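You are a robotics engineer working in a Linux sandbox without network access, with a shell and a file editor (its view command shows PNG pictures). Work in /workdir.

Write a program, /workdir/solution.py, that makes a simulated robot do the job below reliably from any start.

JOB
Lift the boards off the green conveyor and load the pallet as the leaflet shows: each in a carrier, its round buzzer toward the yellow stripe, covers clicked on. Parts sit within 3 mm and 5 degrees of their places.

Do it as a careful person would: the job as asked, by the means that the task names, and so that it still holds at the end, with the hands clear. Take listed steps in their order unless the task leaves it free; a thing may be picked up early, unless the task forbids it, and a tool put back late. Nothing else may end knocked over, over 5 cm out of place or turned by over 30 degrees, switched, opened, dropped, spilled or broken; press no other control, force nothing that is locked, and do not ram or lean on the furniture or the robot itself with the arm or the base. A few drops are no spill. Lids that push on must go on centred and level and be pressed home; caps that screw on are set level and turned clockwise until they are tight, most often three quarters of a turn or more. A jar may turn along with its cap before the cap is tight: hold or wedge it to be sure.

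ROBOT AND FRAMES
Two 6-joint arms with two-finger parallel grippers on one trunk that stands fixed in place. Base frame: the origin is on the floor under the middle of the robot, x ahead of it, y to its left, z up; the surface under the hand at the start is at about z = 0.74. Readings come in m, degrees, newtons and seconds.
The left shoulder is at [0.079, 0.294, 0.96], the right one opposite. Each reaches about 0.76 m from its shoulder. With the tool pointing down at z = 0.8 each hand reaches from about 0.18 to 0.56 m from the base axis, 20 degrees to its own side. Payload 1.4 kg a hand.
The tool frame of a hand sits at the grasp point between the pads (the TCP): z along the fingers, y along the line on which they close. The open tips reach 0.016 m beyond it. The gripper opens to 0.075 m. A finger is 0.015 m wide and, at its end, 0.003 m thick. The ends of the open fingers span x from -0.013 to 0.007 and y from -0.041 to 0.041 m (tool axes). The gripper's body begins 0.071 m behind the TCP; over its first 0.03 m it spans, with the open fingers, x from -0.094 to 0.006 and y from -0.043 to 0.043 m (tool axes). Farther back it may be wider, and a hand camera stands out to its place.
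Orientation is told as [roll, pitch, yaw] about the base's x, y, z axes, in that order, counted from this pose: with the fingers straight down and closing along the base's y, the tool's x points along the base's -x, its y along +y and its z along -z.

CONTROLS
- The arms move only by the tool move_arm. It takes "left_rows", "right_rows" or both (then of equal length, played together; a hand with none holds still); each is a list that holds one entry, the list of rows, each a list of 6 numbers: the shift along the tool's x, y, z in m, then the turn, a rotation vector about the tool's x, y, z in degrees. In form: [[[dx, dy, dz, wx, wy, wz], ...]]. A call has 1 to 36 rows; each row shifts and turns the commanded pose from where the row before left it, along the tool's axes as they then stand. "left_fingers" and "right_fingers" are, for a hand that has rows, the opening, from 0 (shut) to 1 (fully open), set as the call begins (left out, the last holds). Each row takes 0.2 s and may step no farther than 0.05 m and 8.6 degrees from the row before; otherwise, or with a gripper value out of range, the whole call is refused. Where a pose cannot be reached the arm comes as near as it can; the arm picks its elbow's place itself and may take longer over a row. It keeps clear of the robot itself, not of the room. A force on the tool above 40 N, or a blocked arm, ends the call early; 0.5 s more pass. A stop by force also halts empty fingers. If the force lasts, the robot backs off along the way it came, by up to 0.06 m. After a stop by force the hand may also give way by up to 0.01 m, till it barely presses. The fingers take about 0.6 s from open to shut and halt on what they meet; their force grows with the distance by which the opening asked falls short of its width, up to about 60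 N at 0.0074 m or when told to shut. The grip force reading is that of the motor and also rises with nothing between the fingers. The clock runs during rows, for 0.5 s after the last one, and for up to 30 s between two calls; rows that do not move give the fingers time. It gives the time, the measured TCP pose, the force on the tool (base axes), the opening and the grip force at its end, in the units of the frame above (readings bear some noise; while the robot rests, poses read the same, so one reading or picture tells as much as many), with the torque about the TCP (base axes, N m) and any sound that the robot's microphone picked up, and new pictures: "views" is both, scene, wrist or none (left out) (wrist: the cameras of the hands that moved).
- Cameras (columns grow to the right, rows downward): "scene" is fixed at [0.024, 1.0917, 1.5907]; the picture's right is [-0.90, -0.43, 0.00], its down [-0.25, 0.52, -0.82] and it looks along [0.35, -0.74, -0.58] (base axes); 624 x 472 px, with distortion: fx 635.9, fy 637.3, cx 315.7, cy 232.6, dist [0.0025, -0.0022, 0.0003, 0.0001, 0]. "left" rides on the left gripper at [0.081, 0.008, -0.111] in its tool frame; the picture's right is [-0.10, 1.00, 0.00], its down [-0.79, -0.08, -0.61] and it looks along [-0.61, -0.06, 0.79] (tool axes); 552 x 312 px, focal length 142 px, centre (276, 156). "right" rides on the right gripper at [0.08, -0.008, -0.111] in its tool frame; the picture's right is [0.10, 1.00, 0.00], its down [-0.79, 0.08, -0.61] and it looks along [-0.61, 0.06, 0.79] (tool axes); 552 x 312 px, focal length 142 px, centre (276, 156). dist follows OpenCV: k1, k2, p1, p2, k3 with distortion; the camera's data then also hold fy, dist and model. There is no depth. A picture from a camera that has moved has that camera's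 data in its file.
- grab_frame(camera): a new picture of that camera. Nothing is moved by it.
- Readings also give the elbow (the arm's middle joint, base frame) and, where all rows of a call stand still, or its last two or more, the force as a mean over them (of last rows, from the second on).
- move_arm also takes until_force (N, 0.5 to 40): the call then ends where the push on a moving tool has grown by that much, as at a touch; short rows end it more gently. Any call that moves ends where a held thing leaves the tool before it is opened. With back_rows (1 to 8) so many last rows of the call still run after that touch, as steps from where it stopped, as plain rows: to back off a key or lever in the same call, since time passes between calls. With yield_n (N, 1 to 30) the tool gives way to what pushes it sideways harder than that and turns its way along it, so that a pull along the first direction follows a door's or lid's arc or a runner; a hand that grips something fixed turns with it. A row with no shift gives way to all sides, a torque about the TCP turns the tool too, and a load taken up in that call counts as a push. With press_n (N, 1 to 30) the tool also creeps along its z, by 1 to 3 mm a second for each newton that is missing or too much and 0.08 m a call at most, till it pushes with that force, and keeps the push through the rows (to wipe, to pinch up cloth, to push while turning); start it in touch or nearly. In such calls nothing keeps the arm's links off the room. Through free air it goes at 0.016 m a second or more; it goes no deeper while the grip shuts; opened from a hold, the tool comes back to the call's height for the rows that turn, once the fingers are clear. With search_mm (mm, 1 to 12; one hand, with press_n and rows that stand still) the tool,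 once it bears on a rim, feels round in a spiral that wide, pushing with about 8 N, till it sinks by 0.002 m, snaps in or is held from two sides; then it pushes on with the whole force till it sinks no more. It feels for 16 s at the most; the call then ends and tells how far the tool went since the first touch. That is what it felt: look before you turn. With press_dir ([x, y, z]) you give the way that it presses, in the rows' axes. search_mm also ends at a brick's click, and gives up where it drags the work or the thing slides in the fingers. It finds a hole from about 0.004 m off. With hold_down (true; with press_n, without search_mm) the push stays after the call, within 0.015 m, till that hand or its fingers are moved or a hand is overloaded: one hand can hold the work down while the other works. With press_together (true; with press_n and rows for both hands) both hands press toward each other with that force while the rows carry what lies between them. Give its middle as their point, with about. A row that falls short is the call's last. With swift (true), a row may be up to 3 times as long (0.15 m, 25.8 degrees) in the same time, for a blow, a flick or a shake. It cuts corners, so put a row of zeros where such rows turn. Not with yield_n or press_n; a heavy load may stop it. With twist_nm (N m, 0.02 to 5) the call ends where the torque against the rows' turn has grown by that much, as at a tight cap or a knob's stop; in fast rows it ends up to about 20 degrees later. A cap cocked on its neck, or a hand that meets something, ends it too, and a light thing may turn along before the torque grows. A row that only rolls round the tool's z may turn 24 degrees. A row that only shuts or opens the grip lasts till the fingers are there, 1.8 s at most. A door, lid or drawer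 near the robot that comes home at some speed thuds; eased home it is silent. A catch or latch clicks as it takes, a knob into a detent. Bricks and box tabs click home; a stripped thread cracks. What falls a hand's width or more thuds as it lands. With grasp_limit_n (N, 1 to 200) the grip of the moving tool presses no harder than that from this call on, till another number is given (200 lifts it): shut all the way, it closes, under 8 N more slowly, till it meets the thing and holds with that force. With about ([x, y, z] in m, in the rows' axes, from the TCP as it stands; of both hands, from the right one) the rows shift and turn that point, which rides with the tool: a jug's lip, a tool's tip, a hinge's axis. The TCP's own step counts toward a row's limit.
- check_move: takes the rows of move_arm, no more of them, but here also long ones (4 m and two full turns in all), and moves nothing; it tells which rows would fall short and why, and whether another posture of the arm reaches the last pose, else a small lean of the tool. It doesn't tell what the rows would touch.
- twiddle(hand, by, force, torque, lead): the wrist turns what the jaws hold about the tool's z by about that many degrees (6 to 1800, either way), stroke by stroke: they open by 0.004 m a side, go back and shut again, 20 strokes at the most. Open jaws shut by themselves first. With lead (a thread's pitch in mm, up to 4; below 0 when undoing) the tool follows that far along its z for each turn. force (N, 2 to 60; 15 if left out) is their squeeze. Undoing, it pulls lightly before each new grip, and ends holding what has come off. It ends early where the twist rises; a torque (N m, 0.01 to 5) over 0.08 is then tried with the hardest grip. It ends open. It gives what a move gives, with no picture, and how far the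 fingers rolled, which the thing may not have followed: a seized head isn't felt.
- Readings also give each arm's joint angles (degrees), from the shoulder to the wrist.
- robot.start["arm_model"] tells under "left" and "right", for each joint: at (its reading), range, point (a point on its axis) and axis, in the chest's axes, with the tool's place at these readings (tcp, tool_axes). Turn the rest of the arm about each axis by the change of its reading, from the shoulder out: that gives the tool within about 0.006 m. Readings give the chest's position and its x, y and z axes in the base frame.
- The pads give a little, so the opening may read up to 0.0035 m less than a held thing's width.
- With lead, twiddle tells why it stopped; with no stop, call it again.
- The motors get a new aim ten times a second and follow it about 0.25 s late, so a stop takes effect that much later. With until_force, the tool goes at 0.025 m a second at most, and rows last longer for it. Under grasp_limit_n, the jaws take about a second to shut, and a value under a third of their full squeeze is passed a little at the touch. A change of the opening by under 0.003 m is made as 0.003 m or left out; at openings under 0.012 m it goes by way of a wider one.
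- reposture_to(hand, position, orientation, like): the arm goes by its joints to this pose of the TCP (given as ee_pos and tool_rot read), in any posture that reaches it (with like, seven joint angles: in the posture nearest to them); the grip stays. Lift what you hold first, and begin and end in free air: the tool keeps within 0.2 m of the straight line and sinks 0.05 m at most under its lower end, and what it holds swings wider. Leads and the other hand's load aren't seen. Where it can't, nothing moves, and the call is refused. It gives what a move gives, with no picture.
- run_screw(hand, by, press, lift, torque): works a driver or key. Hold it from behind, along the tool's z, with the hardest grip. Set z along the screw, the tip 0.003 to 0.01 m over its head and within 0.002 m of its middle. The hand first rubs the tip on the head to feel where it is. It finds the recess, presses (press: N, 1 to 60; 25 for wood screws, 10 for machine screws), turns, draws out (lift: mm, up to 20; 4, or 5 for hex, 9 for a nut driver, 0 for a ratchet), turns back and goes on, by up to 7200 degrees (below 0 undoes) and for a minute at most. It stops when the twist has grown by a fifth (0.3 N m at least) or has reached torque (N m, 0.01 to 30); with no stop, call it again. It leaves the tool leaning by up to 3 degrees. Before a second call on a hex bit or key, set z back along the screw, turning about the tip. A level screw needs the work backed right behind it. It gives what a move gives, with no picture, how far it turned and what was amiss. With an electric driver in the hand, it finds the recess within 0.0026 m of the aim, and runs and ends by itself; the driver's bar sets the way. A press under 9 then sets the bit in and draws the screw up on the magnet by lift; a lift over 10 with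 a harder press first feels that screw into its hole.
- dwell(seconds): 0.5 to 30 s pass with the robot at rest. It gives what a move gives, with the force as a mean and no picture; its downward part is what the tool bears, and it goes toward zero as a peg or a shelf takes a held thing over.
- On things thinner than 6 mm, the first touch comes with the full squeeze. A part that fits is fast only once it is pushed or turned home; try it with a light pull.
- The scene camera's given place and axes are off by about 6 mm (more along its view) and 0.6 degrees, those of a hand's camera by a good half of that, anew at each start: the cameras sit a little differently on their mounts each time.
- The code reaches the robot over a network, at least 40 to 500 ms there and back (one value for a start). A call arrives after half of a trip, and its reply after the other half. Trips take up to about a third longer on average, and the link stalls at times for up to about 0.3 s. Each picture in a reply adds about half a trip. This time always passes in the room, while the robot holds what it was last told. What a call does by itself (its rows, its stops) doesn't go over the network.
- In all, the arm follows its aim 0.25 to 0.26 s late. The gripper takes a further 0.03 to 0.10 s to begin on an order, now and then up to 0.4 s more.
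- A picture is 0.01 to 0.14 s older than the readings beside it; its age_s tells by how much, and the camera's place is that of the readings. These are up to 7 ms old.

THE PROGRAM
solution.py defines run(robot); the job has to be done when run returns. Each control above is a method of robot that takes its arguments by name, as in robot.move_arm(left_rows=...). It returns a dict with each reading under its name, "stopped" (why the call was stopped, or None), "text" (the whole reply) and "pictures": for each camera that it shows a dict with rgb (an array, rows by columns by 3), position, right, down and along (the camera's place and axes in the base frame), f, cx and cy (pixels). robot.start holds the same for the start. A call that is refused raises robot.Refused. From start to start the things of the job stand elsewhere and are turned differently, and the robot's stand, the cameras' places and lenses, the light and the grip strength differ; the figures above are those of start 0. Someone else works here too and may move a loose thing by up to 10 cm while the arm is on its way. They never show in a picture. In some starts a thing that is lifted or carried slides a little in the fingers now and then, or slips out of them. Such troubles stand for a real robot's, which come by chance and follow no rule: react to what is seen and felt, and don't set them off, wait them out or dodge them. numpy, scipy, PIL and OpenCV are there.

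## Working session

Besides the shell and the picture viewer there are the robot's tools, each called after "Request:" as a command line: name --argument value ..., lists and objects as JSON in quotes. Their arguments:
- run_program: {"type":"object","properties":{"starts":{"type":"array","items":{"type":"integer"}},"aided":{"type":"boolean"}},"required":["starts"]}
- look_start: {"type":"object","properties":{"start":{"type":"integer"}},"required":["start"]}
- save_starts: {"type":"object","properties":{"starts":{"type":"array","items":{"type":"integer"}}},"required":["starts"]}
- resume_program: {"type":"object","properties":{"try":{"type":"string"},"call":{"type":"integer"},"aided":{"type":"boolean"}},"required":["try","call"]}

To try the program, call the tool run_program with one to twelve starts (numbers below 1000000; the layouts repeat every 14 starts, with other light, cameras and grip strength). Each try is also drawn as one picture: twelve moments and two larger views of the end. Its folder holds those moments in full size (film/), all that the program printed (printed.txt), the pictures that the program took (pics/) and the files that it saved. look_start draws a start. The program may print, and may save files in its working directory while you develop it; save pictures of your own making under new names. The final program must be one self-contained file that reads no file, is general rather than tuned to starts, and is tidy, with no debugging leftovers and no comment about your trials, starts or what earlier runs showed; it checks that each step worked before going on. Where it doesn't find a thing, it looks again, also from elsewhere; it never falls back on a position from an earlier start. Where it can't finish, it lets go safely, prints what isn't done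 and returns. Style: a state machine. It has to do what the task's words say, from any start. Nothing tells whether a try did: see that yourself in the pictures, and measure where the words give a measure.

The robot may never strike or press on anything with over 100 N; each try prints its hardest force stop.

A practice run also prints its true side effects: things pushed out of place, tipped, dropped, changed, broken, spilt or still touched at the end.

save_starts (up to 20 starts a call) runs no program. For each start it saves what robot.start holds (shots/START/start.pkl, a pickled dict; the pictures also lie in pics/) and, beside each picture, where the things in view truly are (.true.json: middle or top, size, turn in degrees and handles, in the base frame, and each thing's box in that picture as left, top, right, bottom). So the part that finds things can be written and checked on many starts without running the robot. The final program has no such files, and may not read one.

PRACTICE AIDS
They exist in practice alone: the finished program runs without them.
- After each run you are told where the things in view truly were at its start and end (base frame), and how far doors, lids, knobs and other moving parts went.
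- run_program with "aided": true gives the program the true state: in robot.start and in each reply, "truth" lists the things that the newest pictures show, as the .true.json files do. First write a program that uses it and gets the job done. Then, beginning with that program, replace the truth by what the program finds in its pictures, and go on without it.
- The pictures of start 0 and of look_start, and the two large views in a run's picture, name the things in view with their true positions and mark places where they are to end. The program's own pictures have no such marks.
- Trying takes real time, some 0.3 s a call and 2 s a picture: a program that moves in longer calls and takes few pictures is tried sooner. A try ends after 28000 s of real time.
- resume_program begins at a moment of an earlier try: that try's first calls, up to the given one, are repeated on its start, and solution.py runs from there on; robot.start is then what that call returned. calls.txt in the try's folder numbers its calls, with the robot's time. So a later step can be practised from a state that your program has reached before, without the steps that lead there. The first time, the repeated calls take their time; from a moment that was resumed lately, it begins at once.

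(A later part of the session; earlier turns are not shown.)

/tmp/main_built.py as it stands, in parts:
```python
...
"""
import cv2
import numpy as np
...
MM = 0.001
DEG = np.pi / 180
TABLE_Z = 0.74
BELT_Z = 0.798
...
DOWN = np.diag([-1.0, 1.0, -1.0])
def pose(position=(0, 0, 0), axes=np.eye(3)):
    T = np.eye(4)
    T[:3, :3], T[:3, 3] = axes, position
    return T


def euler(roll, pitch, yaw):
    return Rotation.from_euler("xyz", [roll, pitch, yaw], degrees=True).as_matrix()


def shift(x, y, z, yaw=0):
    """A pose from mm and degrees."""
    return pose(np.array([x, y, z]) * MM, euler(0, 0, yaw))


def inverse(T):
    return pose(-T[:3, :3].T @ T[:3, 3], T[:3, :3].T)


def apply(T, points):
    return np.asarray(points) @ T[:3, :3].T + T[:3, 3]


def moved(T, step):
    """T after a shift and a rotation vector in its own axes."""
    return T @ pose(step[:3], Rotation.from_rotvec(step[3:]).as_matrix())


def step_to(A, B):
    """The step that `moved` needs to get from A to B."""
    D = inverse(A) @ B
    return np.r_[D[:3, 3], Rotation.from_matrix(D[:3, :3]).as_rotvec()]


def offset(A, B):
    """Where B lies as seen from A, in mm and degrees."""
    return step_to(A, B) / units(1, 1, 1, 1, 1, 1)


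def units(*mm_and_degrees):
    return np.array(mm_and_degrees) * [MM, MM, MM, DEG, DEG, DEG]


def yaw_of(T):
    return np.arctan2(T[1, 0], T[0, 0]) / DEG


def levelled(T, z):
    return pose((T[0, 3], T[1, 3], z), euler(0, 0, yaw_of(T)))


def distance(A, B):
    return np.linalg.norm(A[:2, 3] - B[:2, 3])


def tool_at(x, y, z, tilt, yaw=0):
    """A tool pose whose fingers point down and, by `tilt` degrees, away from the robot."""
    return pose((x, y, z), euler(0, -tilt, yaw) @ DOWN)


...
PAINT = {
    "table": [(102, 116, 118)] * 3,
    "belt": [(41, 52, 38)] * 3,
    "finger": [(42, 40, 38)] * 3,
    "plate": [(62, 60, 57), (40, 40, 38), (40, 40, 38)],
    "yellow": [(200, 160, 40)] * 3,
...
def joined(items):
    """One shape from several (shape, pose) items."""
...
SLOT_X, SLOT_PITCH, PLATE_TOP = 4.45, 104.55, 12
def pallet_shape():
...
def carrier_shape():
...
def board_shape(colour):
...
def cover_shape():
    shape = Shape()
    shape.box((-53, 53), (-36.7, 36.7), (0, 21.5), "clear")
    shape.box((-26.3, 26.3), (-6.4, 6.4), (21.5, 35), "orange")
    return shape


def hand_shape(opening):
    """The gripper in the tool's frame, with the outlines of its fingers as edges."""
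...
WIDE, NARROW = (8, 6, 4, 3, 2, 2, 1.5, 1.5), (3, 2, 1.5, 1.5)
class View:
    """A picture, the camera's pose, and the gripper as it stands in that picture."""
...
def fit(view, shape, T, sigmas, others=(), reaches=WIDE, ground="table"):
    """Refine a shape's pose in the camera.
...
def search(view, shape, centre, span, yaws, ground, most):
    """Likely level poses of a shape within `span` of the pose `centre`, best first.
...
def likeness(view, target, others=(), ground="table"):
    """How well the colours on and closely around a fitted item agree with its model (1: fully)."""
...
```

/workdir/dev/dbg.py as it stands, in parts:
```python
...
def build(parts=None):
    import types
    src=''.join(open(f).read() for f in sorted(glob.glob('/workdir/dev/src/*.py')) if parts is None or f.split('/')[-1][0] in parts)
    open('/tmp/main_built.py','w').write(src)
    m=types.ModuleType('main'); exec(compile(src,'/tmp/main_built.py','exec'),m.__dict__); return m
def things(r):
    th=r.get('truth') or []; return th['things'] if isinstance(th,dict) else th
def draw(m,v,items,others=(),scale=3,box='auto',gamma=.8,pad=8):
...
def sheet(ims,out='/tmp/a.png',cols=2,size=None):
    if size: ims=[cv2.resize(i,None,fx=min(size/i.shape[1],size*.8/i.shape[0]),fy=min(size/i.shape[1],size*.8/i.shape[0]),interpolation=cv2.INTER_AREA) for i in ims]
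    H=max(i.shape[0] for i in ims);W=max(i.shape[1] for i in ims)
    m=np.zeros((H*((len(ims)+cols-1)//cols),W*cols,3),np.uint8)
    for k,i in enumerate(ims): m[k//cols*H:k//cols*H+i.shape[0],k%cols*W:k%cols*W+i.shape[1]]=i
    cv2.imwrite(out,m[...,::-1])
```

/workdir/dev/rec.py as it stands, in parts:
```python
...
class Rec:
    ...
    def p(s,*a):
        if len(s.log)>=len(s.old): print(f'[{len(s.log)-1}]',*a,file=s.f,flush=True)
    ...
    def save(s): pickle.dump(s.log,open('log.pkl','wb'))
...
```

```bash
cd /workdir/dev; cat > src/d_arm.py <<'E'
# ---------------------------------------------------------------- arms

JOINTS = [0, 1, 3, 4, 5, 6]
STIFFNESS = np.array([80, 80, 80, 10, 10, 10])
FULL_OPENING = 0.075


class Arm:
    """One arm with its camera. Poses given to and by it are true ones, as far as it has learnt its errors."""

    def __init__(self, robot, side):
        self.robot, self.side = robot, side
        self.sign = 1 if side == "left" else -1
        model, chest = robot.start["arm_model"][side], np.array(robot.start["chest position"])
        self.zero = np.array(model["at"])[JOINTS]
        self.limits = np.array(model["range"])[JOINTS].T + [[2, 2, 20, 2, 2, 2], [-2] * 6]
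        self.pivots = np.array(model["point"])[JOINTS] + chest
        self.axes = np.array(model["axis"])[JOINTS]
        self.axes /= np.linalg.norm(self.axes, axis=1)[:, None]
        self.zero_pose = pose(model["tcp"] + chest, Rotation.from_matrix(np.transpose(model["tool_axes"])).as_matrix())
        # What the motors' readings lack of the true joint angles, and how unsure that is. The wrist's
        # errors turn the tool, but leave it in its place when it points down in front of the shoulder.
        self.errors = np.zeros(6)
        self.doubt = np.diag(np.square([0.3, 0.4, 0.4, 2.5, 2.5, 3]))
        self.offsets = np.zeros((3, 6))
        ahead = self.solve(tool_at(0.4, self.pivots[0, 1], 0.8, 0), self.zero)[0]
        self.offsets[:, 3:] = -self.forward(ahead)[1][:3, 3:]
        # Friction holds each joint until its aim lies `slack` to either side of `bias`.
        self.slack = np.array([0.27, 1.45, 0.75, 0.65, 0.65, 0.6])
        self.bias = np.array([0, 0, -0.45, 0.05, 0, 0])
        self.read(robot.start)
        self.aim = self.reading
        self.mount = inverse(self.reading) @ self.told_camera(robot.start["pictures"][side])
        self.told_mount = self.mount
        self.gains = np.ones(3)

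    # Kinematics

    def forward(self, angles, errors=np.zeros(6)):
        """The tool's pose, and its shift and turn per degree of each joint."""
        turns = Rotation.from_rotvec(self.axes * ((angles + errors - self.zero) * DEG)[:, None]).as_matrix()
        T, axes, pivots = pose(self.offsets @ errors), np.zeros((6, 3)), np.zeros((6, 3))
        for i, (turn, pivot) in enumerate(zip(turns, self.pivots)):
            axes[i], pivots[i] = T[:3, :3] @ self.axes[i], apply(T, pivot)
            T = T @ pose(pivot - turn @ pivot, turn)
        T = T @ self.zero_pose
        return T, np.c_[np.cross(axes, T[:3, 3] - pivots), axes].T * DEG

    def solve(self, goal, angles, errors=np.zeros(6)):
        """The joint angles that come nearest to a pose, and how far they miss it."""
        weights = np.array([1, 1, 1, 0.3, 0.3, 0.3])
        for _ in range(40):
            T, J = self.forward(angles, errors)
            miss = np.r_[goal[:3, 3] - T[:3, 3], Rotation.from_matrix(goal[:3, :3] @ T[:3, :3].T).as_rotvec()] * weights
            if np.linalg.norm(miss) < 1e-5:
                break
            J = J * weights[:, None]
            step = np.linalg.solve(J.T @ J + 1e-9 * np.eye(6), J.T @ miss)
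            angles = np.clip(angles + step * min(1, 15 / np.abs(step).max()), *self.limits)
        return angles, np.linalg.norm(miss)

    def elbow(self, goal):
        """How far the elbow is bent with the tool at this pose; 0 if it is out of reach."""
        angles, miss = self.solve(goal, self.zero, self.errors)
        return angles[2] if miss < 0.1 * MM else 0

    @property
    def tool(self):
        return self.forward(self.angles, self.errors)[0]

    # Moving

    def read(self, reply):
        side = self.side
        self.reading = pose(reply[side + "_ee_pos"], euler(*reply[side + "_tool_rot"]) @ DOWN)
        self.angles = self.solve(self.reading, np.array(reply[side + "_joint angles"])[JOINTS])[0]
        self.opening = reply[side + "_gripper_width"]
        self.force = np.array(reply[side + "_force"])
        self.stopped = reply["stopped"]
        self.heard = " ".join(text for text in reply["text"].splitlines() if text.startswith("heard"))

    def send(self, aims, opening=None, **options):
        """Command the tool through these poses, as they are read."""
        rows, start = [], self.aim
        for aim in aims:
            for goal in line(start, aim, 0.048, 8.4):
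                rows.append((step_to(start, goal) / [1, 1, 1, DEG, DEG, DEG]).tolist())
                start = goal
        if opening is not None:
            options[self.side + "_fingers"] = float(np.clip(opening / FULL_OPENING, 0, 1))
        for first in range(0, len(rows), 36):
            self.read(self.robot.move_arm(**{self.side + "_rows": [rows[first:first + 36]]}, **options))
            if self.stopped:
                break
        self.aim = self.reading if self.stopped else start

    def lead(self):
        """How far each joint's aim is ahead of its reading."""
        return self.solve(self.aim, self.angles)[0] - self.angles

    def go(self, *goals, pace=0.035, rest=1, opening=None, touching=False):
        """Move along straight lines, with each joint's aim kept ahead by its friction."""
        path, start = [self.angles], self.tool
        for goal in goals:
            steps = line(start, goal, pace, max(pace * 200, 1))
            if goal is goals[-1] and len(steps) > 1:
                steps[-1:] = [moved(steps[-2], step_to(steps[-2], goal) * share) for share in (0.55, 0.88, 1)]
            for step in steps:
                path.append(self.solve(step, path[-1], self.errors)[0])
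            start = goal
        way, aims = np.clip((self.lead() - self.bias) / self.slack, -1, 1), []
        for before, after in zip(path, path[1:]):
            way = np.clip(way + (after - before) / 0.12, -1, 1)
            aims.append(self.forward(after + self.bias + self.slack * way)[0])
        self.send(aims + aims[-1:] * rest, opening)
        if not self.stopped and not touching:
            drawn = way * np.sign(path[-1] - path[-2]) > 0.99
            short = np.clip(path[-1] - self.angles, -0.6, 0.6) * drawn
            self.bias = self.bias + 0.35 * short
            self.slack = np.maximum(self.slack + 0.2 * short * way, 0.1)

    def fingers(self, opening, rows=3, **options):
        self.send([self.aim] * rows, opening, **options)

    def press(self, point, force):
        """Push straight down through a point with so many newtons, by aiming the soft joints beyond their places."""
        tool, J = self.forward(self.angles, self.errors)
        push = np.array([0, 0, -force])
        torques = J.T @ np.r_[push, np.cross(point - tool[:3, 3], push)] / DEG
        wanted = torques / STIFFNESS / DEG + self.bias + self.slack * np.clip(torques, -1, 1)
        lead = self.lead()
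        shares = [*np.linspace(0.1, 1, 10), 1, 1]
        self.send([self.forward(self.angles + lead + (wanted - lead) * share)[0] for share in shares])

    # Seeing

    @staticmethod
    def told_camera(picture):
        axes = np.transpose([picture["right"], picture["down"], picture["along"]])
        return pose(picture["position"], Rotation.from_matrix(axes).as_matrix())

    def look(self):
        picture = self.robot.grab_frame(camera=self.side)["pictures"][self.side]
        self.angles = self.solve(self.told_camera(picture) @ inverse(self.told_mount), self.angles)[0]
        return View(picture, self.gains, self.tool @ self.mount, (hand_shape(self.opening), inverse(self.mount)))

    def placed(self, angles, seen):
        """The base pose of what was seen at these joint angles, and its change with the joints' errors."""
        tool, J = self.forward(angles, self.errors)
        T = tool @ self.mount @ seen
        J[:3] += np.cross(J[3:].T, T[:3, 3] - tool[:3, 3]).T + self.offsets
        return T, J

    def learn(self, seen, height, earlier, noise):
        """Refine the joints' errors from a level thing at a known height that may have been seen before."""
        def update(miss, J, sigmas):
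            spread = J @ self.doubt @ J.T + np.diag(np.square(sigmas))
            if miss @ np.linalg.solve(spread, miss) < 16:
                gain = self.doubt @ J.T @ np.linalg.inv(spread)
                self.errors = self.errors - gain @ miss
                self.doubt = self.doubt - gain @ J @ self.doubt

        self.doubt = self.doubt + 0.08 ** 2 * np.eye(6)
        T, J = self.placed(self.angles, seen)
        update(np.array([T[2, 3] - height, -T[1, 2], T[0, 2]]), J[2:5], noise[2:5])
        if earlier:
            (T, J), (T0, J0) = self.placed(self.angles, seen), self.placed(*earlier)
            update(np.r_[T[:2, 3] - T0[:2, 3], yaw_of(inverse(T0) @ T) * DEG], (J - J0)[[0, 1, 5]], noise[[0, 1, 5]])

    def unsure(self, seen):
        """Sigmas for the pose of a thing that is known to lie level at a known height."""
        J = self.placed(self.angles, seen)[1]
        return np.hypot(np.sqrt(np.diag(J @ self.doubt @ J.T)), units(15, 15, 1.5, 0.5, 0.5, 8))


def line(start, goal, longest, widest):
    """Evenly spaced poses from start (left out) to goal."""
    step = step_to(start, goal)
    count = int(max(1, np.ceil(np.linalg.norm(step[:3]) / longest), np.ceil(np.linalg.norm(step[3:]) / DEG / widest)))
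    return [moved(start, step * (i + 1) / count) for i in range(count)]


E
cat > src/e_world.py <<'E'
# ---------------------------------------------------------------- the parts

@dataclass(frozen=True)
class Kind:
    """How a kind of part is handled. Lengths are in mm."""
    name: str
    top: float          # its height
    tips: tuple         # x and z of the fingertips on it
    width: float        # its width between the fingers
    openings: tuple     # the fingers' opening to take it, and to let it go
    squeeze: float      # N
    carry: float        # the height of its foot over the table on its way
    seat: float         # the height of its foot in its slot
    rim: float          # how far over its seat it meets what it fits into
    play: float         # how far off it may be there


CARRIER = Kind("carrier", 26, (-15, 13), 67.6, (75, 75), 30, 70, 13, 8.5, 1.8)
BOARD = Kind("board", 11.5, (-5, 8), 52.8, (63, 59), 25, 110, 34.4, 4.6, 1.1)
COVER = Kind("cover", 35, (0, 25), 13, (36, 30), 200, 85, 33.3, 5.7, 1.0)
SHAPES = {"carrier": carrier_shape(), "cover": cover_shape(),
          "green board": board_shape("green"), "blue board": board_shape("blue")}
PALLET = pallet_shape()
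TIP = np.array([0.5, 0, 15.8]) * MM


class Part:
    """One step of the leaflet: a part and the slot (1 left, 0 middle, -1 right) that it goes to."""

    def __init__(self, kind, slot, name=None):
        self.kind, self.slot, self.name = kind, slot, name or kind.name
        self.shape = SHAPES[self.name]
        self.pose = None        # in the base frame, while it is loose
        self.place = None       # on the pallet, once it is loaded
        self.tries = 0

    def __str__(self):
        return f"{self.name} in the {('middle', 'left', 'right')[self.slot]} slot"


def grip(x, z, tilt):
    """The tool's pose in a part's frame with the middle of the fingertips' ends at (x, 0, z) mm."""
    axes = euler(0, -tilt, 0) @ DOWN
    return pose(np.array([x, 0, z]) * MM - axes @ TIP, axes)


def ground_under(T):
    return "belt" if T[2, 3] > BELT_Z - 5 * MM else "table"


def aside(miss):
    """How far off sideways the corners of a part are, in mm, at this offset."""
    return max(abs(miss[0]) + 0.6 * abs(miss[5]), abs(miss[1]) + 0.85 * abs(miss[5]))


def spot(arm, view, shape, centre, span, yaws, others=(), most=3):
    """Poses in the camera, with their quality, at which the picture shows a level shape near `centre`."""
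    eye, ground, others = inverse(view.camera), ground_under(centre), [view.hand, *others]
    found = []
    for start, score in search(view, shape, centre, span, yaws, ground, most):
        seen, share = fit(view, shape, eye @ start, arm.unsure(eye @ start), others, ground=ground)
        like = likeness(view, (shape, seen), others, ground)
        P('      spot', round(score, 2), round(share, 2), round(like, 2), offset(np.eye(4), view.camera @ seen)) #DBG
        if share > 0.35 and like > 0.5:
            found.append((seen, share + like))
    return found


E
cat > src/f_job.py <<'E'
# ---------------------------------------------------------------- the job

class State(Enum):
    CALIBRATE = auto()
    CHOOSE = auto()
    FIND = auto()
    APPROACH = auto()
    GRASP = auto()
    CARRY = auto()
    SEAT = auto()
    CLICK = auto()
    RELEASE = auto()
    CHECK = auto()
    FINISH = auto()
    DONE = auto()


TRAVEL_Z = 0.89
# Where each kind is looked for: the arm, its tool's pose, and the middle of what it sees.
SURVEYS = {
    CARRIER: [("right", (0.37, -0.35, 1.0, 22), (450, -350, 740)), ("right", (0.5, -0.35, 0.97, 22), (560, -350, 740))],
    BOARD: [("left", (0.494, 0.38, 0.943, 20), (520, 380, 798))],
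    COVER: [("left", (0.505, 0.02, 0.944, 30), (600, 0, 740))],
}


class Job:
    """The state machine: each state is a method that returns the next state."""

    def __init__(self, robot):
        self.arms = {side: Arm(robot, side) for side in ("left", "right")}
        self.arm = None
        self.parts = [Part(CARRIER, slot) for slot in (1, 0, -1)] \
            + [Part(BOARD, slot, f"{colour} board") for slot, colour in ((-1, "green"), (0, "blue"), (1, "green"))] \
            + [Part(COVER, slot) for slot in (0, 1, -1)]
        self.part = None
        self.pallet = shift(430, 0, 740)
        self.loaded = PALLET
        self.sightings = {}
        self.grip = None        # the planned pose of the tool on the part
        self.held = None        # the part's pose in the tool

    def run(self):
        state = State.CALIBRATE
        while state is not State.DONE:
            P(state.name, self.part) #DBG
            state = getattr(self, state.name.lower())()

    # Getting about

    def use(self, side):
        """Make this the working arm, with the other one out of its way."""
        if self.arm and self.arm.side != side:
            self.park()
        self.arm = self.arms[side]
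        return self.arm

    def travel(self, goal, opening=None):
        """Take the empty hand to a pose, over everything on the table."""
        def raised(T):
            return pose((*T[:2, 3], max(T[2, 3], TRAVEL_Z)), T[:3, :3])

        tool = self.arm.tool
        way = [raised(tool), raised(goal)] if distance(tool, goal) > 0.03 else []
        self.arm.go(*[T for T in way if T[2, 3] <= TRAVEL_Z], goal, rest=2, opening=opening)

    def park(self):
        self.travel(tool_at(0.3, self.arm.sign * 0.33, 0.95, 0))

    # Seeing

    def note(self, view, name, seen, height, noise):
        """Learn from a level thing that was seen; gives its pose in the base frame."""
        arm = self.arm
        arm.learn(seen, height, self.sightings.get((name, arm.side)), noise)
        self.sightings[name, arm.side] = arm.angles, seen
        view.camera = arm.tool @ arm.mount
        return view.camera @ seen

    def see_pallet(self, view, others=()):
        """Find the pallet with its load, where it was or else anywhere near; gives its pose in the camera."""
        start = inverse(view.camera) @ self.pallet
        seen, share = fit(view, self.loaded, start, self.arm.unsure(start), [view.hand, *others])
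        P('    pallet', round(share, 2), offset(start, seen)) #DBG
        if share < 0.7:
            yaws = yaw_of(self.pallet) + np.arange(-32, 33, 8)
            found = spot(self.arm, view, self.loaded, levelled(self.pallet, TABLE_Z), 0.15, yaws, others, 2)
            if not found:
                return None
            seen = max(found, key=lambda item: item[1])[0]
        self.pallet = self.note(view, "pallet", seen, TABLE_Z, units(1.5, 1.5, 1.5, 0.35, 0.35, 0.4))
        return seen

    def see_part(self, view, span):
        """Find the loose part again near where it was."""
        part = self.part
        height = BELT_Z if ground_under(part.pose) == "belt" else TABLE_Z
        yaws = yaw_of(part.pose) + np.arange(-4, 5) * (8 if span > 0.05 else 2)
        found = spot(self.arm, view, part.shape, levelled(part.pose, height), span, yaws, most=3 if span > 0.05 else 1)
        if not found:
            return False
        seen = min(found, key=lambda item: distance(view.camera @ item[0], part.pose))[0]
        part.pose = self.note(view, "part", seen, height, units(2, 2, 2, 0.8, 0.8, 0.8))
        return True

    def see_held(self, view, others=()):
        """Measure how the part lies in the fingers."""
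        arm, part = self.arm, self.part
        others = [view.hand, *others]
        seen, share = fit(view, part.shape, inverse(arm.mount) @ self.held, units(3, 1, 3, 1, 4, 1), others, WIDE[2:])
        self.held = arm.mount @ seen
        P('    held', round(share, 2), round(likeness(view, (part.shape, seen), others), 2), offset(inverse(self.grip), self.held)) #DBG
        return share > 0.35

    def seat_of(self, part):
        """A part's place on the pallet: in its slot, or on the carrier as that stands there."""
        carrier = next(other for other in self.parts if other.kind is CARRIER and other.slot == part.slot)
        slot = shift(SLOT_X, part.slot * SLOT_PITCH, 0) if part is carrier else carrier.place
        return levelled(slot, part.kind.seat * MM)

    def measure(self):
        """How far the held part is from its seat, in mm and degrees, from one picture of both."""
        view = self.arm.look()
        pallet = self.see_pallet(view, [(self.part.shape, inverse(self.arm.mount) @ self.held)])
        if pallet is None or not self.see_held(view, [(self.loaded, pallet)]):
            return None
        miss = offset(self.pallet @ self.seat_of(self.part), self.arm.tool @ self.held)
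        P('  miss', miss, self.arm.force) #DBG
        return miss

    def plan(self, arm):
        """The most upright grip with which an arm works easily at the part and at its seat, and its cost."""
        part = self.part
        ends = [part.pose, self.pallet @ self.seat_of(part)]
        steepest = 34 if any(other.kind is COVER and other.place is not None for other in self.parts) else 42
        best = np.inf, None
        for tilt in range(6, steepest + 1, 2):
            G = grip(*part.kind.tips, tilt)
            elbow = min(arm.elbow(shift(0, 0, lift) @ T @ G) for T in ends for lift in (0, 50))
            cost = tilt + 2 * max(44 - elbow, 0)
            if elbow > 24 and cost < best[0]:
                best = cost, G
            if elbow > 44:
                break
        return best

    # States

    def calibrate(self):
        """Find each camera's place from its own fingers, and each arm's errors from the pallet."""
        for side in ("right", "left"):
            self.arm = self.arms[side]
            self.park()
        for side in ("left", "right"):
            arm = self.use(side)
            arm.go(tool_at(0.27, arm.sign * 0.32, 0.83, -15), opening=FULL_OPENING, rest=2)
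            view = arm.look()
            arm.gains = np.array(PAINT["table"][0]) / np.median(view.rgb[70:125, 170:380], (0, 1))
            view.rgb *= arm.gains
            seen, share = fit(view, *view.hand, units(3.5, 3.5, 3.5, 0.3, 0.3, 0.3), reaches=(10, 8) + WIDE)
            P('  fingers', share) #DBG
            arm.mount = inverse(seen)
            for x, y, z, tilt, yaw in ((0.407, 0.02, 0.944, 15, 0), (0.42, 0.12, 0.88, 0, -20), (0.46, -0.03, 0.87, 25, 10)):
                arm.go(tool_at(x, arm.sign * y, z, tilt, arm.sign * yaw), rest=2)
                self.see_pallet(arm.look())
            P('  pallet', offset(np.eye(4), self.pallet), arm.errors, TRUTH('pallet', self.pallet)) #DBG
        return State.CHOOSE

    def choose(self):
        self.part = next((part for part in self.parts if part.place is None), None)
        return State.FIND if self.part else State.FINISH

    def find(self):
        part = self.part
        part.tries += 1
        if part.tries > 5:
            return State.FINISH
        for side, tool, centre in SURVEYS[part.kind]:
            arm = self.use(side)
            self.travel(tool_at(*tool), part.kind.openings[0] * MM)
            view = arm.look()
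            found = spot(arm, view, part.shape, shift(*centre), 0.22, np.arange(-40, 41, 10), most=4)
            poses = [view.camera @ seen for seen, _ in found]
            poses = [T for T in poses if (np.abs(offset(self.pallet, T)[:2]) > (80, 170)).any()]
            if poses:
                wanted = {CARRIER: shift(350, -200, 0), BOARD: shift(520, 600, 0), COVER: shift(600, part.slot * 150, 0)}
                part.pose = min(poses, key=lambda T: distance(T, wanted[part.kind]))
                self.sightings.pop(("part", side), None)
                return State.APPROACH
        return State.FIND

    def approach(self):
        """Bring the open fingers over the part, following it if it has been moved."""
        part, kind = self.part, self.part.kind
        for _ in range(3):
            plans = {side: self.plan(arm) for side, arm in self.arms.items()}
            side = min(plans, key=lambda side: plans[side][0])
            self.grip = plans[side][1]
            P('  plan', side, {s: p[0] for s, p in plans.items()}, offset(np.eye(4), part.pose), TRUTH(part.name.split()[0], part.pose)) #DBG
            if self.grip is None:
                return State.FIND
            arm, before = self.use(side), part.pose
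            self.travel(shift(0, 0, kind.top - kind.tips[1] + 40) @ part.pose @ self.grip, kind.openings[0] * MM)
            if not self.see_part(arm.look(), 0.12):
                return State.FIND
            if distance(before, part.pose) < 0.02:
                return State.GRASP
        return State.FIND

    def grasp(self):
        arm, part, kind = self.arm, self.part, self.part.kind
        for lift in (9, 5, 5):
            arm.go(shift(0, 0, kind.top - kind.tips[1] + lift) @ part.pose @ self.grip, pace=0.01)
            if not self.see_part(arm.look(), 0.02):
                return State.FIND
            miss = offset(part.pose @ self.grip, arm.tool)
            P('  above', offset(part.pose, arm.tool @ inverse(self.grip))) #DBG
            if abs(miss[1]) < 2:
                break
        for _ in range(3):
            arm.go(part.pose @ self.grip, pace=0.005)
            P('  down', offset(part.pose, arm.tool @ inverse(self.grip))) #DBG
            if offset(part.pose, arm.tool @ inverse(self.grip))[2] < 1.8:
                break
        arm.fingers(0, 6, grasp_limit_n=kind.squeeze)
        P('  opening', arm.opening) #DBG
        self.held = inverse(arm.tool) @ part.pose
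        if abs(arm.opening / MM - kind.width) < 2.5 and self.see_held(arm.look()):
            return State.CARRY
        arm.fingers(kind.openings[0] * MM)
        arm.go(shift(0, 0, 50) @ arm.tool, pace=0.012)
        return State.FIND

    def carry(self):
        arm, kind = self.arm, self.part.kind

        def high(T):
            return pose((*T[:2, 3], TABLE_Z + kind.carry * MM), T[:3, :3]) @ inverse(self.held)

        arm.go(high(arm.tool @ self.held), pace=0.015)
        for _ in range(3):
            if arm.stopped:
                return State.FIND
            arm.go(high(self.pallet @ self.seat_of(self.part)), rest=2)
            if arm.stopped:
                return State.FIND
            miss = self.measure()
            if miss is not None and aside(miss) < 12:
                return State.SEAT
        return State.FINISH

    def seat(self):
        """Lower the part in short steps, each aimed anew, and go below the rim only when it is lined up."""
        arm, kind = self.arm, self.part.kind
        height, waits = kind.rim + 12, 0
        for _ in range(24):
            goal = self.pallet @ self.seat_of(self.part) @ shift(0, 0, height)
            arm.go(goal @ inverse(self.held), pace=0.008 if height > kind.rim + 8 else 0.002, touching=height < kind.rim)
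            P('  to', round(height, 1), offset(goal, arm.tool @ self.held), arm.lead()) #DBG
            if arm.stopped:
                return State.FIND
            miss = self.measure()
            if miss is None or aside(miss) > 12:
                return State.CARRY
            if miss[2] < 1.5:
                return State.CLICK if kind is COVER else State.RELEASE
            if miss[2] > height + 3 and height < kind.rim - 2:
                height = kind.rim + 6
            elif miss[2] > kind.rim + 7:
                height = kind.rim + 4
            elif miss[2] > kind.rim and aside(miss) > kind.play and waits < 2:
                height, waits = max(miss[2] - 1.5, kind.rim + 1), waits + 1
            else:
                height, waits = max(miss[2] - (4 if kind is not CARRIER else 7), -2), 0
        return State.FINISH

    def click(self):
        arm = self.arm
        middle = (arm.tool @ self.held)[:3, 3]
        for force in (24, 32):
            arm.press(middle, force)
            P('  pressed', force, arm.force, arm.heard, arm.lead()) #DBG
            if arm.heard:
                break
        arm.press(middle, 0)
        self.measure() #DBG
        return State.RELEASE

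    def release(self):
        arm, part = self.arm, self.part
        arm.fingers(part.kind.openings[1] * MM)
        part.pose = arm.tool @ self.held
        arm.go(shift(0, 0, 55) @ arm.tool, pace=0.012, rest=2)
        return State.CHECK

    def check(self):
        arm, part = self.arm, self.part
        view = arm.look()
        seat = self.seat_of(part)
        pallet = self.see_pallet(view, [(part.shape, inverse(view.camera) @ self.pallet @ seat)])
        if pallet is None:
            return State.FINISH
        others = [view.hand, (self.loaded, pallet)]
        seen, share = fit(view, part.shape, pallet @ seat, units(3, 3, 3, 2, 2, 2), others, WIDE[2:])
        miss = offset(pallet @ seat, seen)
        P('  CHECK', part, miss, round(share, 2), round(likeness(view, (part.shape, seen), others), 2), TRUTH(part.name.split()[0], self.pallet @ seat), TRUTH('pallet', self.pallet)) #DBG
        part.place = inverse(pallet) @ seen
        self.loaded = joined([(PALLET, np.eye(4))] + [(p.shape, p.place) for p in self.parts if p.place is not None])
        return State.CHOOSE

    def finish(self):
        self.park()
        for part in self.parts:
            if part.place is None:
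                print(f"Not done: the {part}.")
        return State.DONE


def run(robot):
    Job(robot).run()
E
sed -i 's/^import cv2$/from dataclasses import dataclass\nfrom enum import Enum, auto\n\nimport cv2/' src/a_geo.py
python - <<'E'
s=open('/workdir/dev/dbg.py').read()
s=s.replace("m=types.ModuleType('main');","import sys; m=types.ModuleType('main'); sys.modules['main']=m;")
open('/workdir/dev/dbg.py','w').write(s)
E
cat > /workdir/solution.py <<'E'
import sys; sys.path.insert(0,'/workdir/dev')
from rec import *
def run(robot):
    m=build(); robot=Rec(robot); m.P=robot.p; m.TRUTH=robot.truth
    open('main.py','w').write(open('/tmp/main_built.py').read())
    try: m.run(robot)
    finally: robot.save()
E
python -c "
from dbg import *
m=build()"
```

```text
(no output)
```

Request:
run_program --starts '[0,3]' --aided true

```text
start 0: the program ran to its end; ended at 237 s after 132 calls; force stops 0; side effects: none; picture: runs/015_start0/film.png
truly, at the start (base frame, m): board pallet middle [0.449, -0.02, 0.751], turned -91.0 degrees; aluminium board carrier middle [0.562, -0.252, 0.753], turned -84.0 degrees; aluminium board carrier middle [0.431, -0.288, 0.753], turned -82.0 degrees; aluminium board carrier middle [0.392, -0.46, 0.753], turned -100.0 degrees; green controller board middle [0.512, 0.374, 0.805], turned -87.0 degrees; blue controller board middle [0.519, 0.475, 0.805], turned -100.0 degrees; green controller board middle [0.513, 0.293, 0.805], turned -88.0 degrees; transit cover middle [0.594, 0.119, 0.758], turned -98.0 degrees; transit cover middle [0.599, 0.001, 0.758], turned -98.0 degrees; transit cover middle [0.595, -0.144, 0.758], turned -90.0 degrees
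truly, at the end (base frame, m): board pallet middle [0.449, -0.02, 0.751], turned -91.0 degrees; aluminium board carrier middle [0.453, -0.02, 0.766], turned -91.0 degrees; aluminium board carrier middle [0.455, 0.084, 0.766], turned -91.0 degrees; aluminium board carrier middle [0.326, -0.308, 0.753], turned -92.0 degrees; green controller board middle [0.512, 0.374, 0.805], turned -87.0 degrees; blue controller board middle [0.519, 0.475, 0.805], turned -100.0 degrees; green controller board middle [0.513, 0.293, 0.805], turned -88.0 degrees; transit cover middle [0.594, 0.119, 0.758], turned -98.0 degrees; transit cover middle [0.599, 0.001, 0.758], turned -98.0 degrees; transit cover middle [0.595, -0.144, 0.758], turned -90.0 degrees
Not done: the carrier in the right slot.
Not done: the green board in the right slot.
Not done: the blue board in the middle slot.
Not done: the green board in the left slot.
Not done: the cover in the middle slot.
Not done: the cover in the left slot.
Not done: the cover in the right slot.

start 3: the program ran to its end; ended at 213 s after 128 calls; force stops 0; side effects: wj carrier1 is still touched; picture: runs/015_start3/film.png
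truly, at the start (base frame, m): board pallet middle [0.408, 0.0, 0.751], turned -85.0 degrees; aluminium board carrier middle [0.461, -0.255, 0.753], turned -88.0 degrees; aluminium board carrier middle [0.529, -0.347, 0.753], turned -82.0 degrees; aluminium board carrier middle [0.387, -0.392, 0.753], turned -57.0 degrees; green controller board middle [0.523, 0.368, 0.805], turned -85.0 degrees; blue controller board middle [0.522, 0.512, 0.805], turned -97.0 degrees; green controller board middle [0.534, 0.274, 0.805], turned -93.0 degrees; transit cover middle [0.596, 0.157, 0.758], turned -96.0 degrees; transit cover middle [0.612, 0.016, 0.758], turned -66.0 degrees; transit cover middle [0.584, -0.118, 0.758], turned -105.0 degrees
truly, at the end (base frame, m): board pallet middle [0.408, 0.0, 0.751], turned -85.0 degrees; aluminium board carrier middle [0.402, 0.105, 0.766], turned -85.0 degrees; aluminium board carrier middle [0.317, -0.329, 0.934], turned -90.0 degrees; aluminium board carrier middle [0.411, 0.001, 0.766], turned -85.0 degrees; green controller board middle [0.523, 0.368, 0.805], turned -85.0 degrees; blue controller board middle [0.522, 0.512, 0.805], turned -97.0 degrees; green controller board middle [0.534, 0.274, 0.805], turned -93.0 degrees; transit cover middle [0.596, 0.157, 0.758], turned -96.0 degrees; transit cover middle [0.612, 0.016, 0.758], turned -66.0 degrees; transit cover middle [0.584, -0.118, 0.758], turned -105.0 degrees
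Not done: the carrier in the right slot.
Not done: the green board in the right slot.
Not done: the blue board in the middle slot.
Not done: the green board in the left slot.
Not done: the cover in the middle slot.
Not done: the cover in the left slot.
Not done: the cover in the right slot.
```

```bash
cd /workdir; for d in $(ls -d runs/* | tail -2); do echo $d; grep -E "plan|CHECK |reply|pressed|opening|  pallet \[" $d/dev.txt | sed 's/  */ /g' | cut -c1-210; done
```

```text
runs/015_start0
[10] pallet [451.09 -24.51 741.06 -0.03 0.27 -1.89] [ 0. 0.11 -0.11 -3.95 1.3 -2.05] ([0.449, -0.02, 0.751], -1.0, 0, [0.74, 0.762])
[19] pallet [447.26 -16.04 741.59 0.06 0.09 -0.48] [ 0. 0.21 0.1 5.02 -0.02 -2.07] ([0.449, -0.02, 0.751], -1.0, 0, [0.74, 0.762])
[21] plan right {'left': inf, 'right': 18} [ 430.61 -291.3 738.49 -0.03 0.03 8.44] ([0.431, -0.288, 0.753], 8.0, 0, [0.74, 0.766])
[23] plan right {'left': inf, 'right': 18} [ 339.51 -275.46 738.86 -0.99 0.23 8.89] ([0.34, -0.275, 0.753], 8.0, 0, [0.74, 0.766])
[29] opening 0.0676
[43] CHECK carrier in the left slot
[44] CHECK carrier in the left slot [ 0.09 0.4 0.11 -0.79 -0.76 -0.11] 0.75 0.7 ([0.455, 0.084, 0.766], -1.0, 0, [0.753, 0.779]) ([0.449, -0.02, 0.751], -1.0, 0, [0.74, 0.762])
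[46] plan right {'left': inf, 'right': 6} [ 556.67 -257.04 739.5 -0.04 0.08 5.41] ([0.562, -0.252, 0.753], 6.0, 0, [0.74, 0.766])
[52] opening 0.0676
[66] CHECK carrier in the middle slot
[67] CHECK carrier in the middle slot [ 0.85 0.26 0.64 -0.87 -0.8 0.09] 0.76 0.78 ([0.453, -0.02, 0.766], -1.0, 0, [0.753, 0.779]) ([0.449, -0.02, 0.751], -1.0, 0, [0.74, 0.762])
[73] plan right {'left': inf, 'right': 6} [ 390.69 -462.75 740.5 -0.11 -0.01 -10.52] ([0.392, -0.46, 0.753], -10.0, 0, [0.74, 0.766])
[79] opening 0.0676
[132] reply STOP heard: thud ; stopped in row 13 (right hand): the held thing left the tool; the commanded pose is now the measured one
runs/015_start3
[10] pallet [407.4 -2.3 740.41 -0.02 0.08 4.37] [ 0. 0.14 0.01 -2.21 0.58 -1.82] ([0.408, 0.0, 0.751], 5.0, 0, [0.74, 0.762])
[19] pallet [406.39 2.57 740.92 0.1 0.1 5.37] [ 0. 0.09 0.01 0.86 0.16 -2.91] ([0.408, 0.0, 0.751], 5.0, 0, [0.74, 0.762])
[21] plan right {'left': inf, 'right': 14} [ 460.17 -258.45 739.75 -0.15 -0.02 2.14] ([0.461, -0.255, 0.753], 2.0, 0, [0.74, 0.766])
[29] opening 0.0677
[43] CHECK carrier in the left slot
[44] CHECK carrier in the left slot [-0.14 -0. 0.04 -0.97 -0.7 0.29] 0.83 0.76 ([0.402, 0.105, 0.766], 5.0, 0, [0.753, 0.779]) ([0.408, 0.0, 0.751], 5.0, 0, [0.74, 0.762])
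[46] plan right {'left': inf, 'right': 6} [ 381.99 -392.13 739.76 -0.07 0.02 33.48] ([0.387, -0.392, 0.753], 33.0, 0, [0.74, 0.766])
[52] opening 0.0673
[66] CHECK carrier in the middle slot
[67] CHECK carrier in the middle slot [-0.19 0.08 0.61 -0.73 -0.93 0.25] 0.73 0.77 ([0.411, 0.001, 0.766], 5.0, 0, [0.753, 0.779]) ([0.408, 0.0, 0.751], 5.0, 0, [0.74, 0.762])
[69] plan right {'left': inf, 'right': 6} [ 529.38 -352.95 740.4 -0.04 0.02 8.26] ([0.529, -0.347, 0.753], 8.0, 0, [0.74, 0.766])
[75] opening 0.0673
```

```bash
cd /workdir; sed 's/  */ /g' runs/015_start0/dev.txt | awk -F'[][]' '$2>=67 && $2<=90' | cut -c1-150; sed 's/  */ /g' runs/015_start3/dev.txt | awk -F'[][]' '$2>=75 && $2<=88' | cut -c1-150
```

```text
[67] pallet 0.88 [ 1.61 -0.45 2.16 0.03 -0.14 -0.03]
[67] CHECK carrier in the middle slot [ 0.85 0.26 0.64 -0.87 -0.8 0.09] 0.76 0.78 ([0.453, -0.02, 0.766], -1.0, 0, [0.753, 0.779]) ([0.449, -0.02, 0.7
[67] CHOOSE carrier in the middle slot
[67] FIND carrier in the right slot
[69] spot 0.67 0.49 0.45 [ 389.58 -474.45 739.83 0.06 -0.01 -9.88]
[69] spot 0.26 0.24 0.38 [ 469.04 -156.14 740.01 0.01 -0.01 -2.14]
[69] spot 0.26 0.1 0.47 [ 337.88 -470.07 740.05 0. 0. 37.57]
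[71] spot 0.36 0.16 0.43 [ 702.53 -195.14 740.02 -0. -0.02 -39.02]
[71] spot 0.25 0.28 0.38 [ 743.39 -203.64 739.56 0.03 -0.02 -4.29]
[71] spot 0.22 0.18 0.17 [ 708.37 -143.62 739.94 0.03 -0. 2.42]
[71] spot 0.22 0.26 0.4 [ 459.55 -155.11 739.95 0.03 -0.02 0.55]
[71] FIND carrier in the right slot
[73] spot 0.67 0.76 0.85 [ 390.69 -462.75 740.5 -0.11 -0.01 -10.52]
[73] spot 0.26 0.15 0.48 [ 336.71 -469.82 740.05 0. -0. 35.85]
[73] spot 0.26 0.26 0.38 [ 467.66 -156.82 740.05 0.01 -0. -2.22]
[73] APPROACH carrier in the right slot
[73] plan right {'left': inf, 'right': 6} [ 390.69 -462.75 740.5 -0.11 -0.01 -10.52] ([0.392, -0.46, 0.753], -10.0, 0, [0.74, 0.766])
[75] spot 0.66 0.7 0.79 [ 390.25 -463.46 736.76 -0.13 -0.08 -9.7 ]
[75] GRASP carrier in the right slot
[77] spot 0.53 0.65 0.7 [ 390.01 -461.51 739.7 0.03 0.41 -9.51]
[77] above [ 1.84 -1.33 18.83 -0.15 -0.62 -0.17]
[78] down [-0.72 0.6 0.04 0.09 -0.06 0.03]
[79] opening 0.0676
[80] held 0.55 0.7 [ 3.84 -0.61 -2.88 -1.04 -0.52 0.14]
[80] CARRY carrier in the right slot
[83] pallet 0.84 [-0.99 -0.65 -3.7 -0.12 0.38 0.2 ]
[83] held 0.67 0.63 [ 2.86 -0.61 -3.62 -1.36 1.48 -0.1 ]
[83] miss [-2.09 0.26 56.73 -0.58 1.91 -0.31] [-2.3 -1.3 -1.6]
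[83] SEAT carrier in the right slot
[84] to 20.5 [-1.18 0.42 -1.15 0.02 0.39 0.21] [ 0.22 0.68 0.65 -0.76 0.58 -0.55]
[85] pallet 0.78 [ 0.15 0.98 -0.28 0.03 0.12 0.07]
[85] held 0.71 0.61 [ 2.73 -0.62 -3.58 -1.38 1.64 -0.09]
[85] miss [-1.78 -0.1 19.48 -0.05 0.47 0.14] [ 0. -0.1 -0.3]
[86] to 12.5 [0.71 0.2 0.6 0.04 0.12 0.08] [ 0.19 0.65 1.01 -1.02 0.6 -0. ]
[87] pallet 0.77 [ 0.34 -0.41 -0.04 0.03 0.06 -0.08]
[87] held 0.73 0.61 [ 2.75 -0.61 -3.57 -1.45 1.56 -0.08]
[87] miss [ 0.3 0.84 13.31 -0. -0.03 0.17] [-0.1 -0.1 -0.4]
[88] to 6.3 [ 0.11 -0.56 -0.92 -0.07 -0.32 -0.02] [-0.1 0.87 0.3 -0.24 0.31 0.29]
[89] pallet 0.75 [ 0.03 -0.31 -0.27 -0. 0.08 -0.11]
[89] held 0.67 0.6 [ 2.89 -0.71 -3.56 -1.84 1.48 -0.09]
[89] miss [-0.08 -0.32 5.85 -0.49 -0.46 0.12] [0.1 0.4 0.2]
[90] to -1.2 [ 0.93 -1.06 2.88 -0.24 -0.38 -0.01] [-0.35 1.19 0.75 -1.03 -0.88 0.01]
[75] opening 0.0673
[76] held 0.54 0.77 [ 2.81 -0.55 -0.75 -0.76 -0.09 0.03]
[76] CARRY carrier in the right slot
[79] pallet 0.82 [ 0.3 -0.61 -3.12 -0.16 0.29 0.11]
[79] held 0.62 0.62 [ 2.4 -0.54 -0.53 -1. -0.13 -0.05]
[79] miss [-0.97 0.16 59.13 0.05 0.07 -0.2 ] [-0.4 -1.9 -1.3]
[79] SEAT carrier in the right slot
[80] to 20.5 [-1.32 -0.56 -2.25 -0.44 0.29 -0.06] [ 0.16 0.98 0.28 -0.33 0.4 -0.43]
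[81] pallet 0.78 [-0.76 0.26 -0.44 -0.01 0.18 0.09]
[81] held 0.64 0.64 [ 2.28 -0.53 -0.48 -1. -0.1 -0.09]
[81] miss [-0.92 -1.01 18.73 -0.38 0.12 -0.22] [ 0. 0.3 -0.1]
[82] to 12.5 [-0.25 -0.46 -1.04 -0.03 0.21 -0.16] [ 0.14 0.92 0.37 -0.38 -0.38 -0.38]
[83] pallet 0.75 [ 0.48 -0.05 0.28 0.13 0.05 -0.1 ]
[83] held 0.64 0.64 [ 2.22 -0.62 -0.36 -1.14 -0.07 -0.08]
[83] miss [-0.61 -0.11 11.7 -0.3 0.17 -0.07] [-0.7 0.4 0.2]
[84] to 4.7 [-0.39 -1.4 -0.15 -0.4 0.2 0.04] [-0.16 0.87 0.56 -0.76 -0.68 -0.25]
[85] pallet 0.74 [ 0.47 -1.04 0.06 -0.01 0.03 -0.17]
[85] held 0.61 0.62 [ 2.66 -0.5 -0.82 -1.38 -0.51 -0.28]
[85] miss [ 0.04 0.01 3.87 -0.56 -0.2 -0.01] [-0.7 -0.1 -0.5]
[86] to -2 [ 0.44 -0.12 3.37 -0.52 -0.17 0.02] [-0.42 1.31 0.72 -1.06 -0.96 -0.49]
[87] pallet 0.74 [ 0.23 -0.22 -0.34 -0. 0.01 -0.04]
[87] held 0.62 0.61 [ 2.83 -0.41 -0.91 -1.27 -0.89 -0.44]
[87] miss [ 0.41 0.19 1.79 -0.38 -0.57 -0.1 ] [-1.1 0.3 3.2]
[88] to 14.5 [-0.02 -0.82 -2.71 -0.37 0.25 0.09] [-0.22 -2.41 -0.38 0.19 -0.64 -0.24]
```

```bash
cd /workdir/dev; cat > replay.py <<'E'
from rec import *
import types,sys,os
class End(Exception): pass
class Dummy:
    Refused=Exception; start=None
    def __getattr__(s,n): raise End()
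def replay(run,upto=None,current=False,quiet=True):
    "re-run a logged try offline; gives the module, the job, and all fits"
    if current: m=build()
    else:
        m=types.ModuleType('main'); sys.modules['main']=m; exec(compile(open(f'/workdir/runs/{run}/main.py').read(),'main','exec'),m.__dict__)
    cwd=os.getcwd(); os.chdir('/tmp'); rec=Rec(Dummy(),(run,upto or 99999)); os.chdir(cwd)
    m.P=(lambda *a:None) if quiet else (lambda *a:print(f'[{len(rec.log)-1}]',*a)); m.TRUTH=rec.truth; fits=[]; fit=m.fit
    def f(view,shape,T,sig,others=(),reaches=m.WIDE,ground='table'):
        T2,q=fit(view,shape,T,sig,others,reaches,ground)
        name=next((k for k,v in m.SHAPES.items() if v is shape),'hand' if shape is view.hand[0] else 'pallet')
        fits.append(dict(call=len(rec.log)-1,view=view,camera=view.camera,shape=shape,name=name,T0=T,T=T2,q=q,others=list(others),ground=ground,by=sys._getframe(1).f_code.co_name,side=job.arm.side,mount=job.arm.mount,truth=things(rec.log[-1][2])))
        return T2,q
    m.fit=f; job=m.Job(rec)
    try: job.run()
    except End: pass
    m.fit=fit
    return m,job,fits
E
python - <<'E'
from replay import *
m,job,fits=replay('015_start3',88)
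fs=[f for f in fits if f['name']=='carrier' and f['call'] in(27,44,67,76,87,73)]
print([(f['call'],f['by']) for f in fs])
sheet([draw(m,f['view'],[(f['shape'],f['T'])],f['others'],7) for f in fs[-4:]],size=800)
E
```

```text
[(27, 'spot'), (44, 'check'), (67, 'check'), (73, 'spot'), (76, 'see_held'), (87, 'see_held')]
```

View /tmp/a.png

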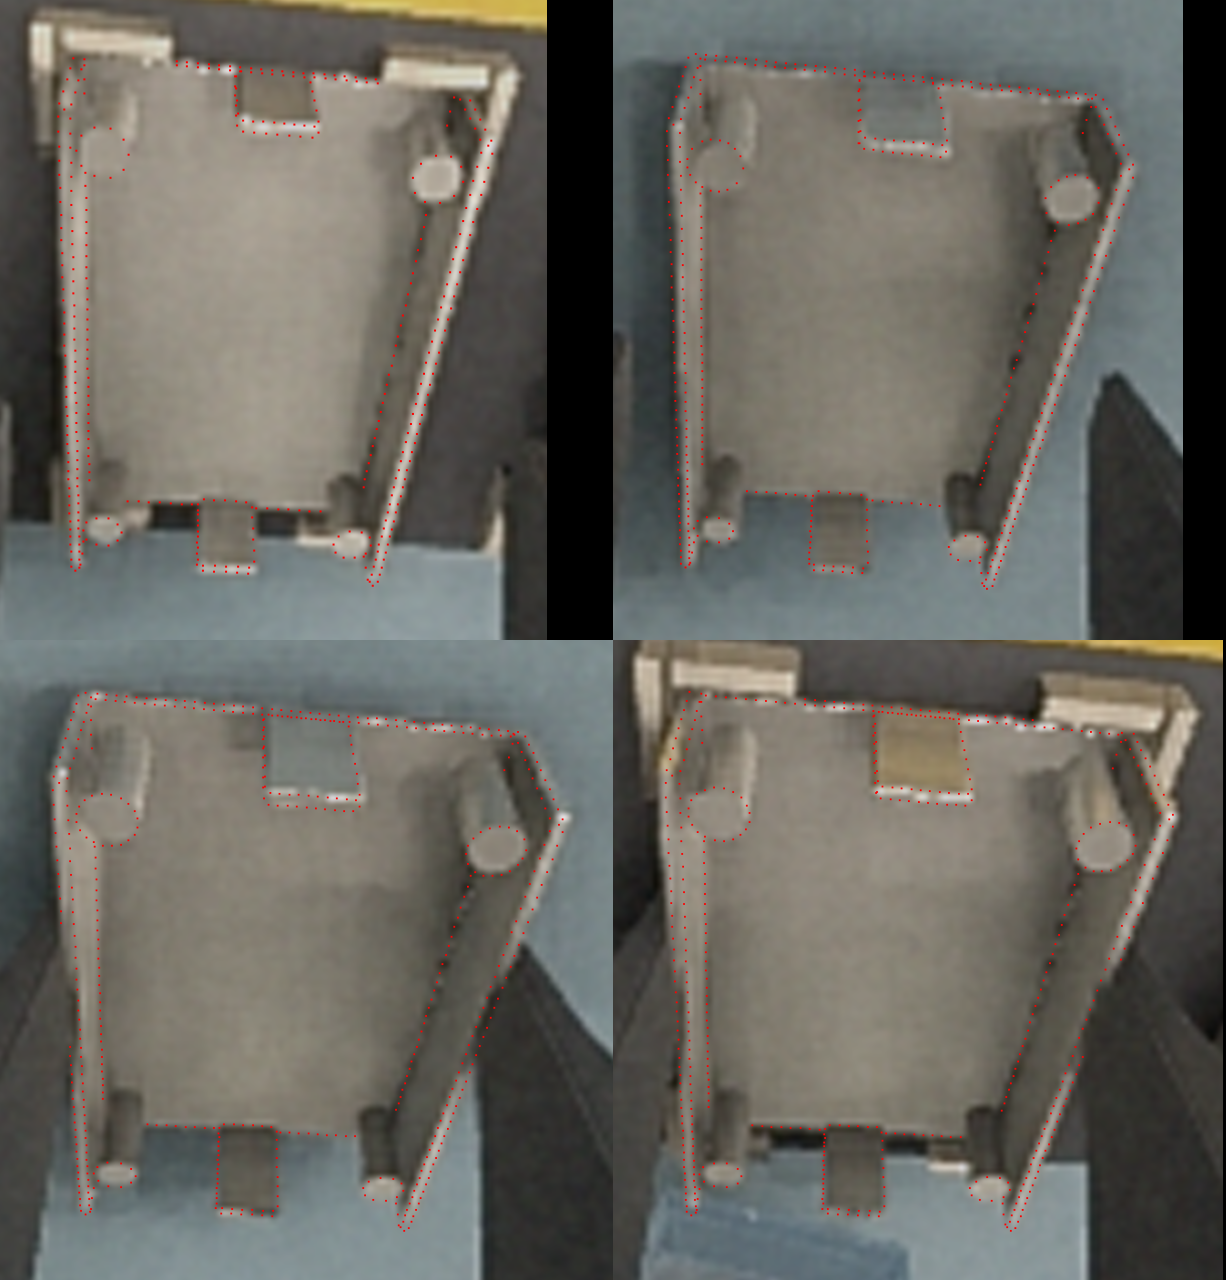

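```bash
cd /workdir/dev; python - <<'E'
s=open('src/e_world.py').read()
s=s.replace('''    for start, score in search(view, shape, centre, span, yaws, ground, most):
''','''    for start, score in search(view, shape, centre, span, yaws, ground, most):
        if distance(start, centre) > 0.03:
            closer = search(view, shape, start, 0.025, yaw_of(start) + np.array([-8, -4, 0, 4, 8]), ground, 1)
            start, score = closer[0] if closer else (start, 0)
        if score < 0.3:
            continue
''')
open('src/e_world.py','w').write(s)
s=open('src/f_job.py').read()
s=s.replace("            if miss[2] < 1.5:\n","            if miss[2] < (2.8 if height < 0 else 1.2):\n")
open('src/f_job.py','w').write(s)
E
```

```text
(no output)
```

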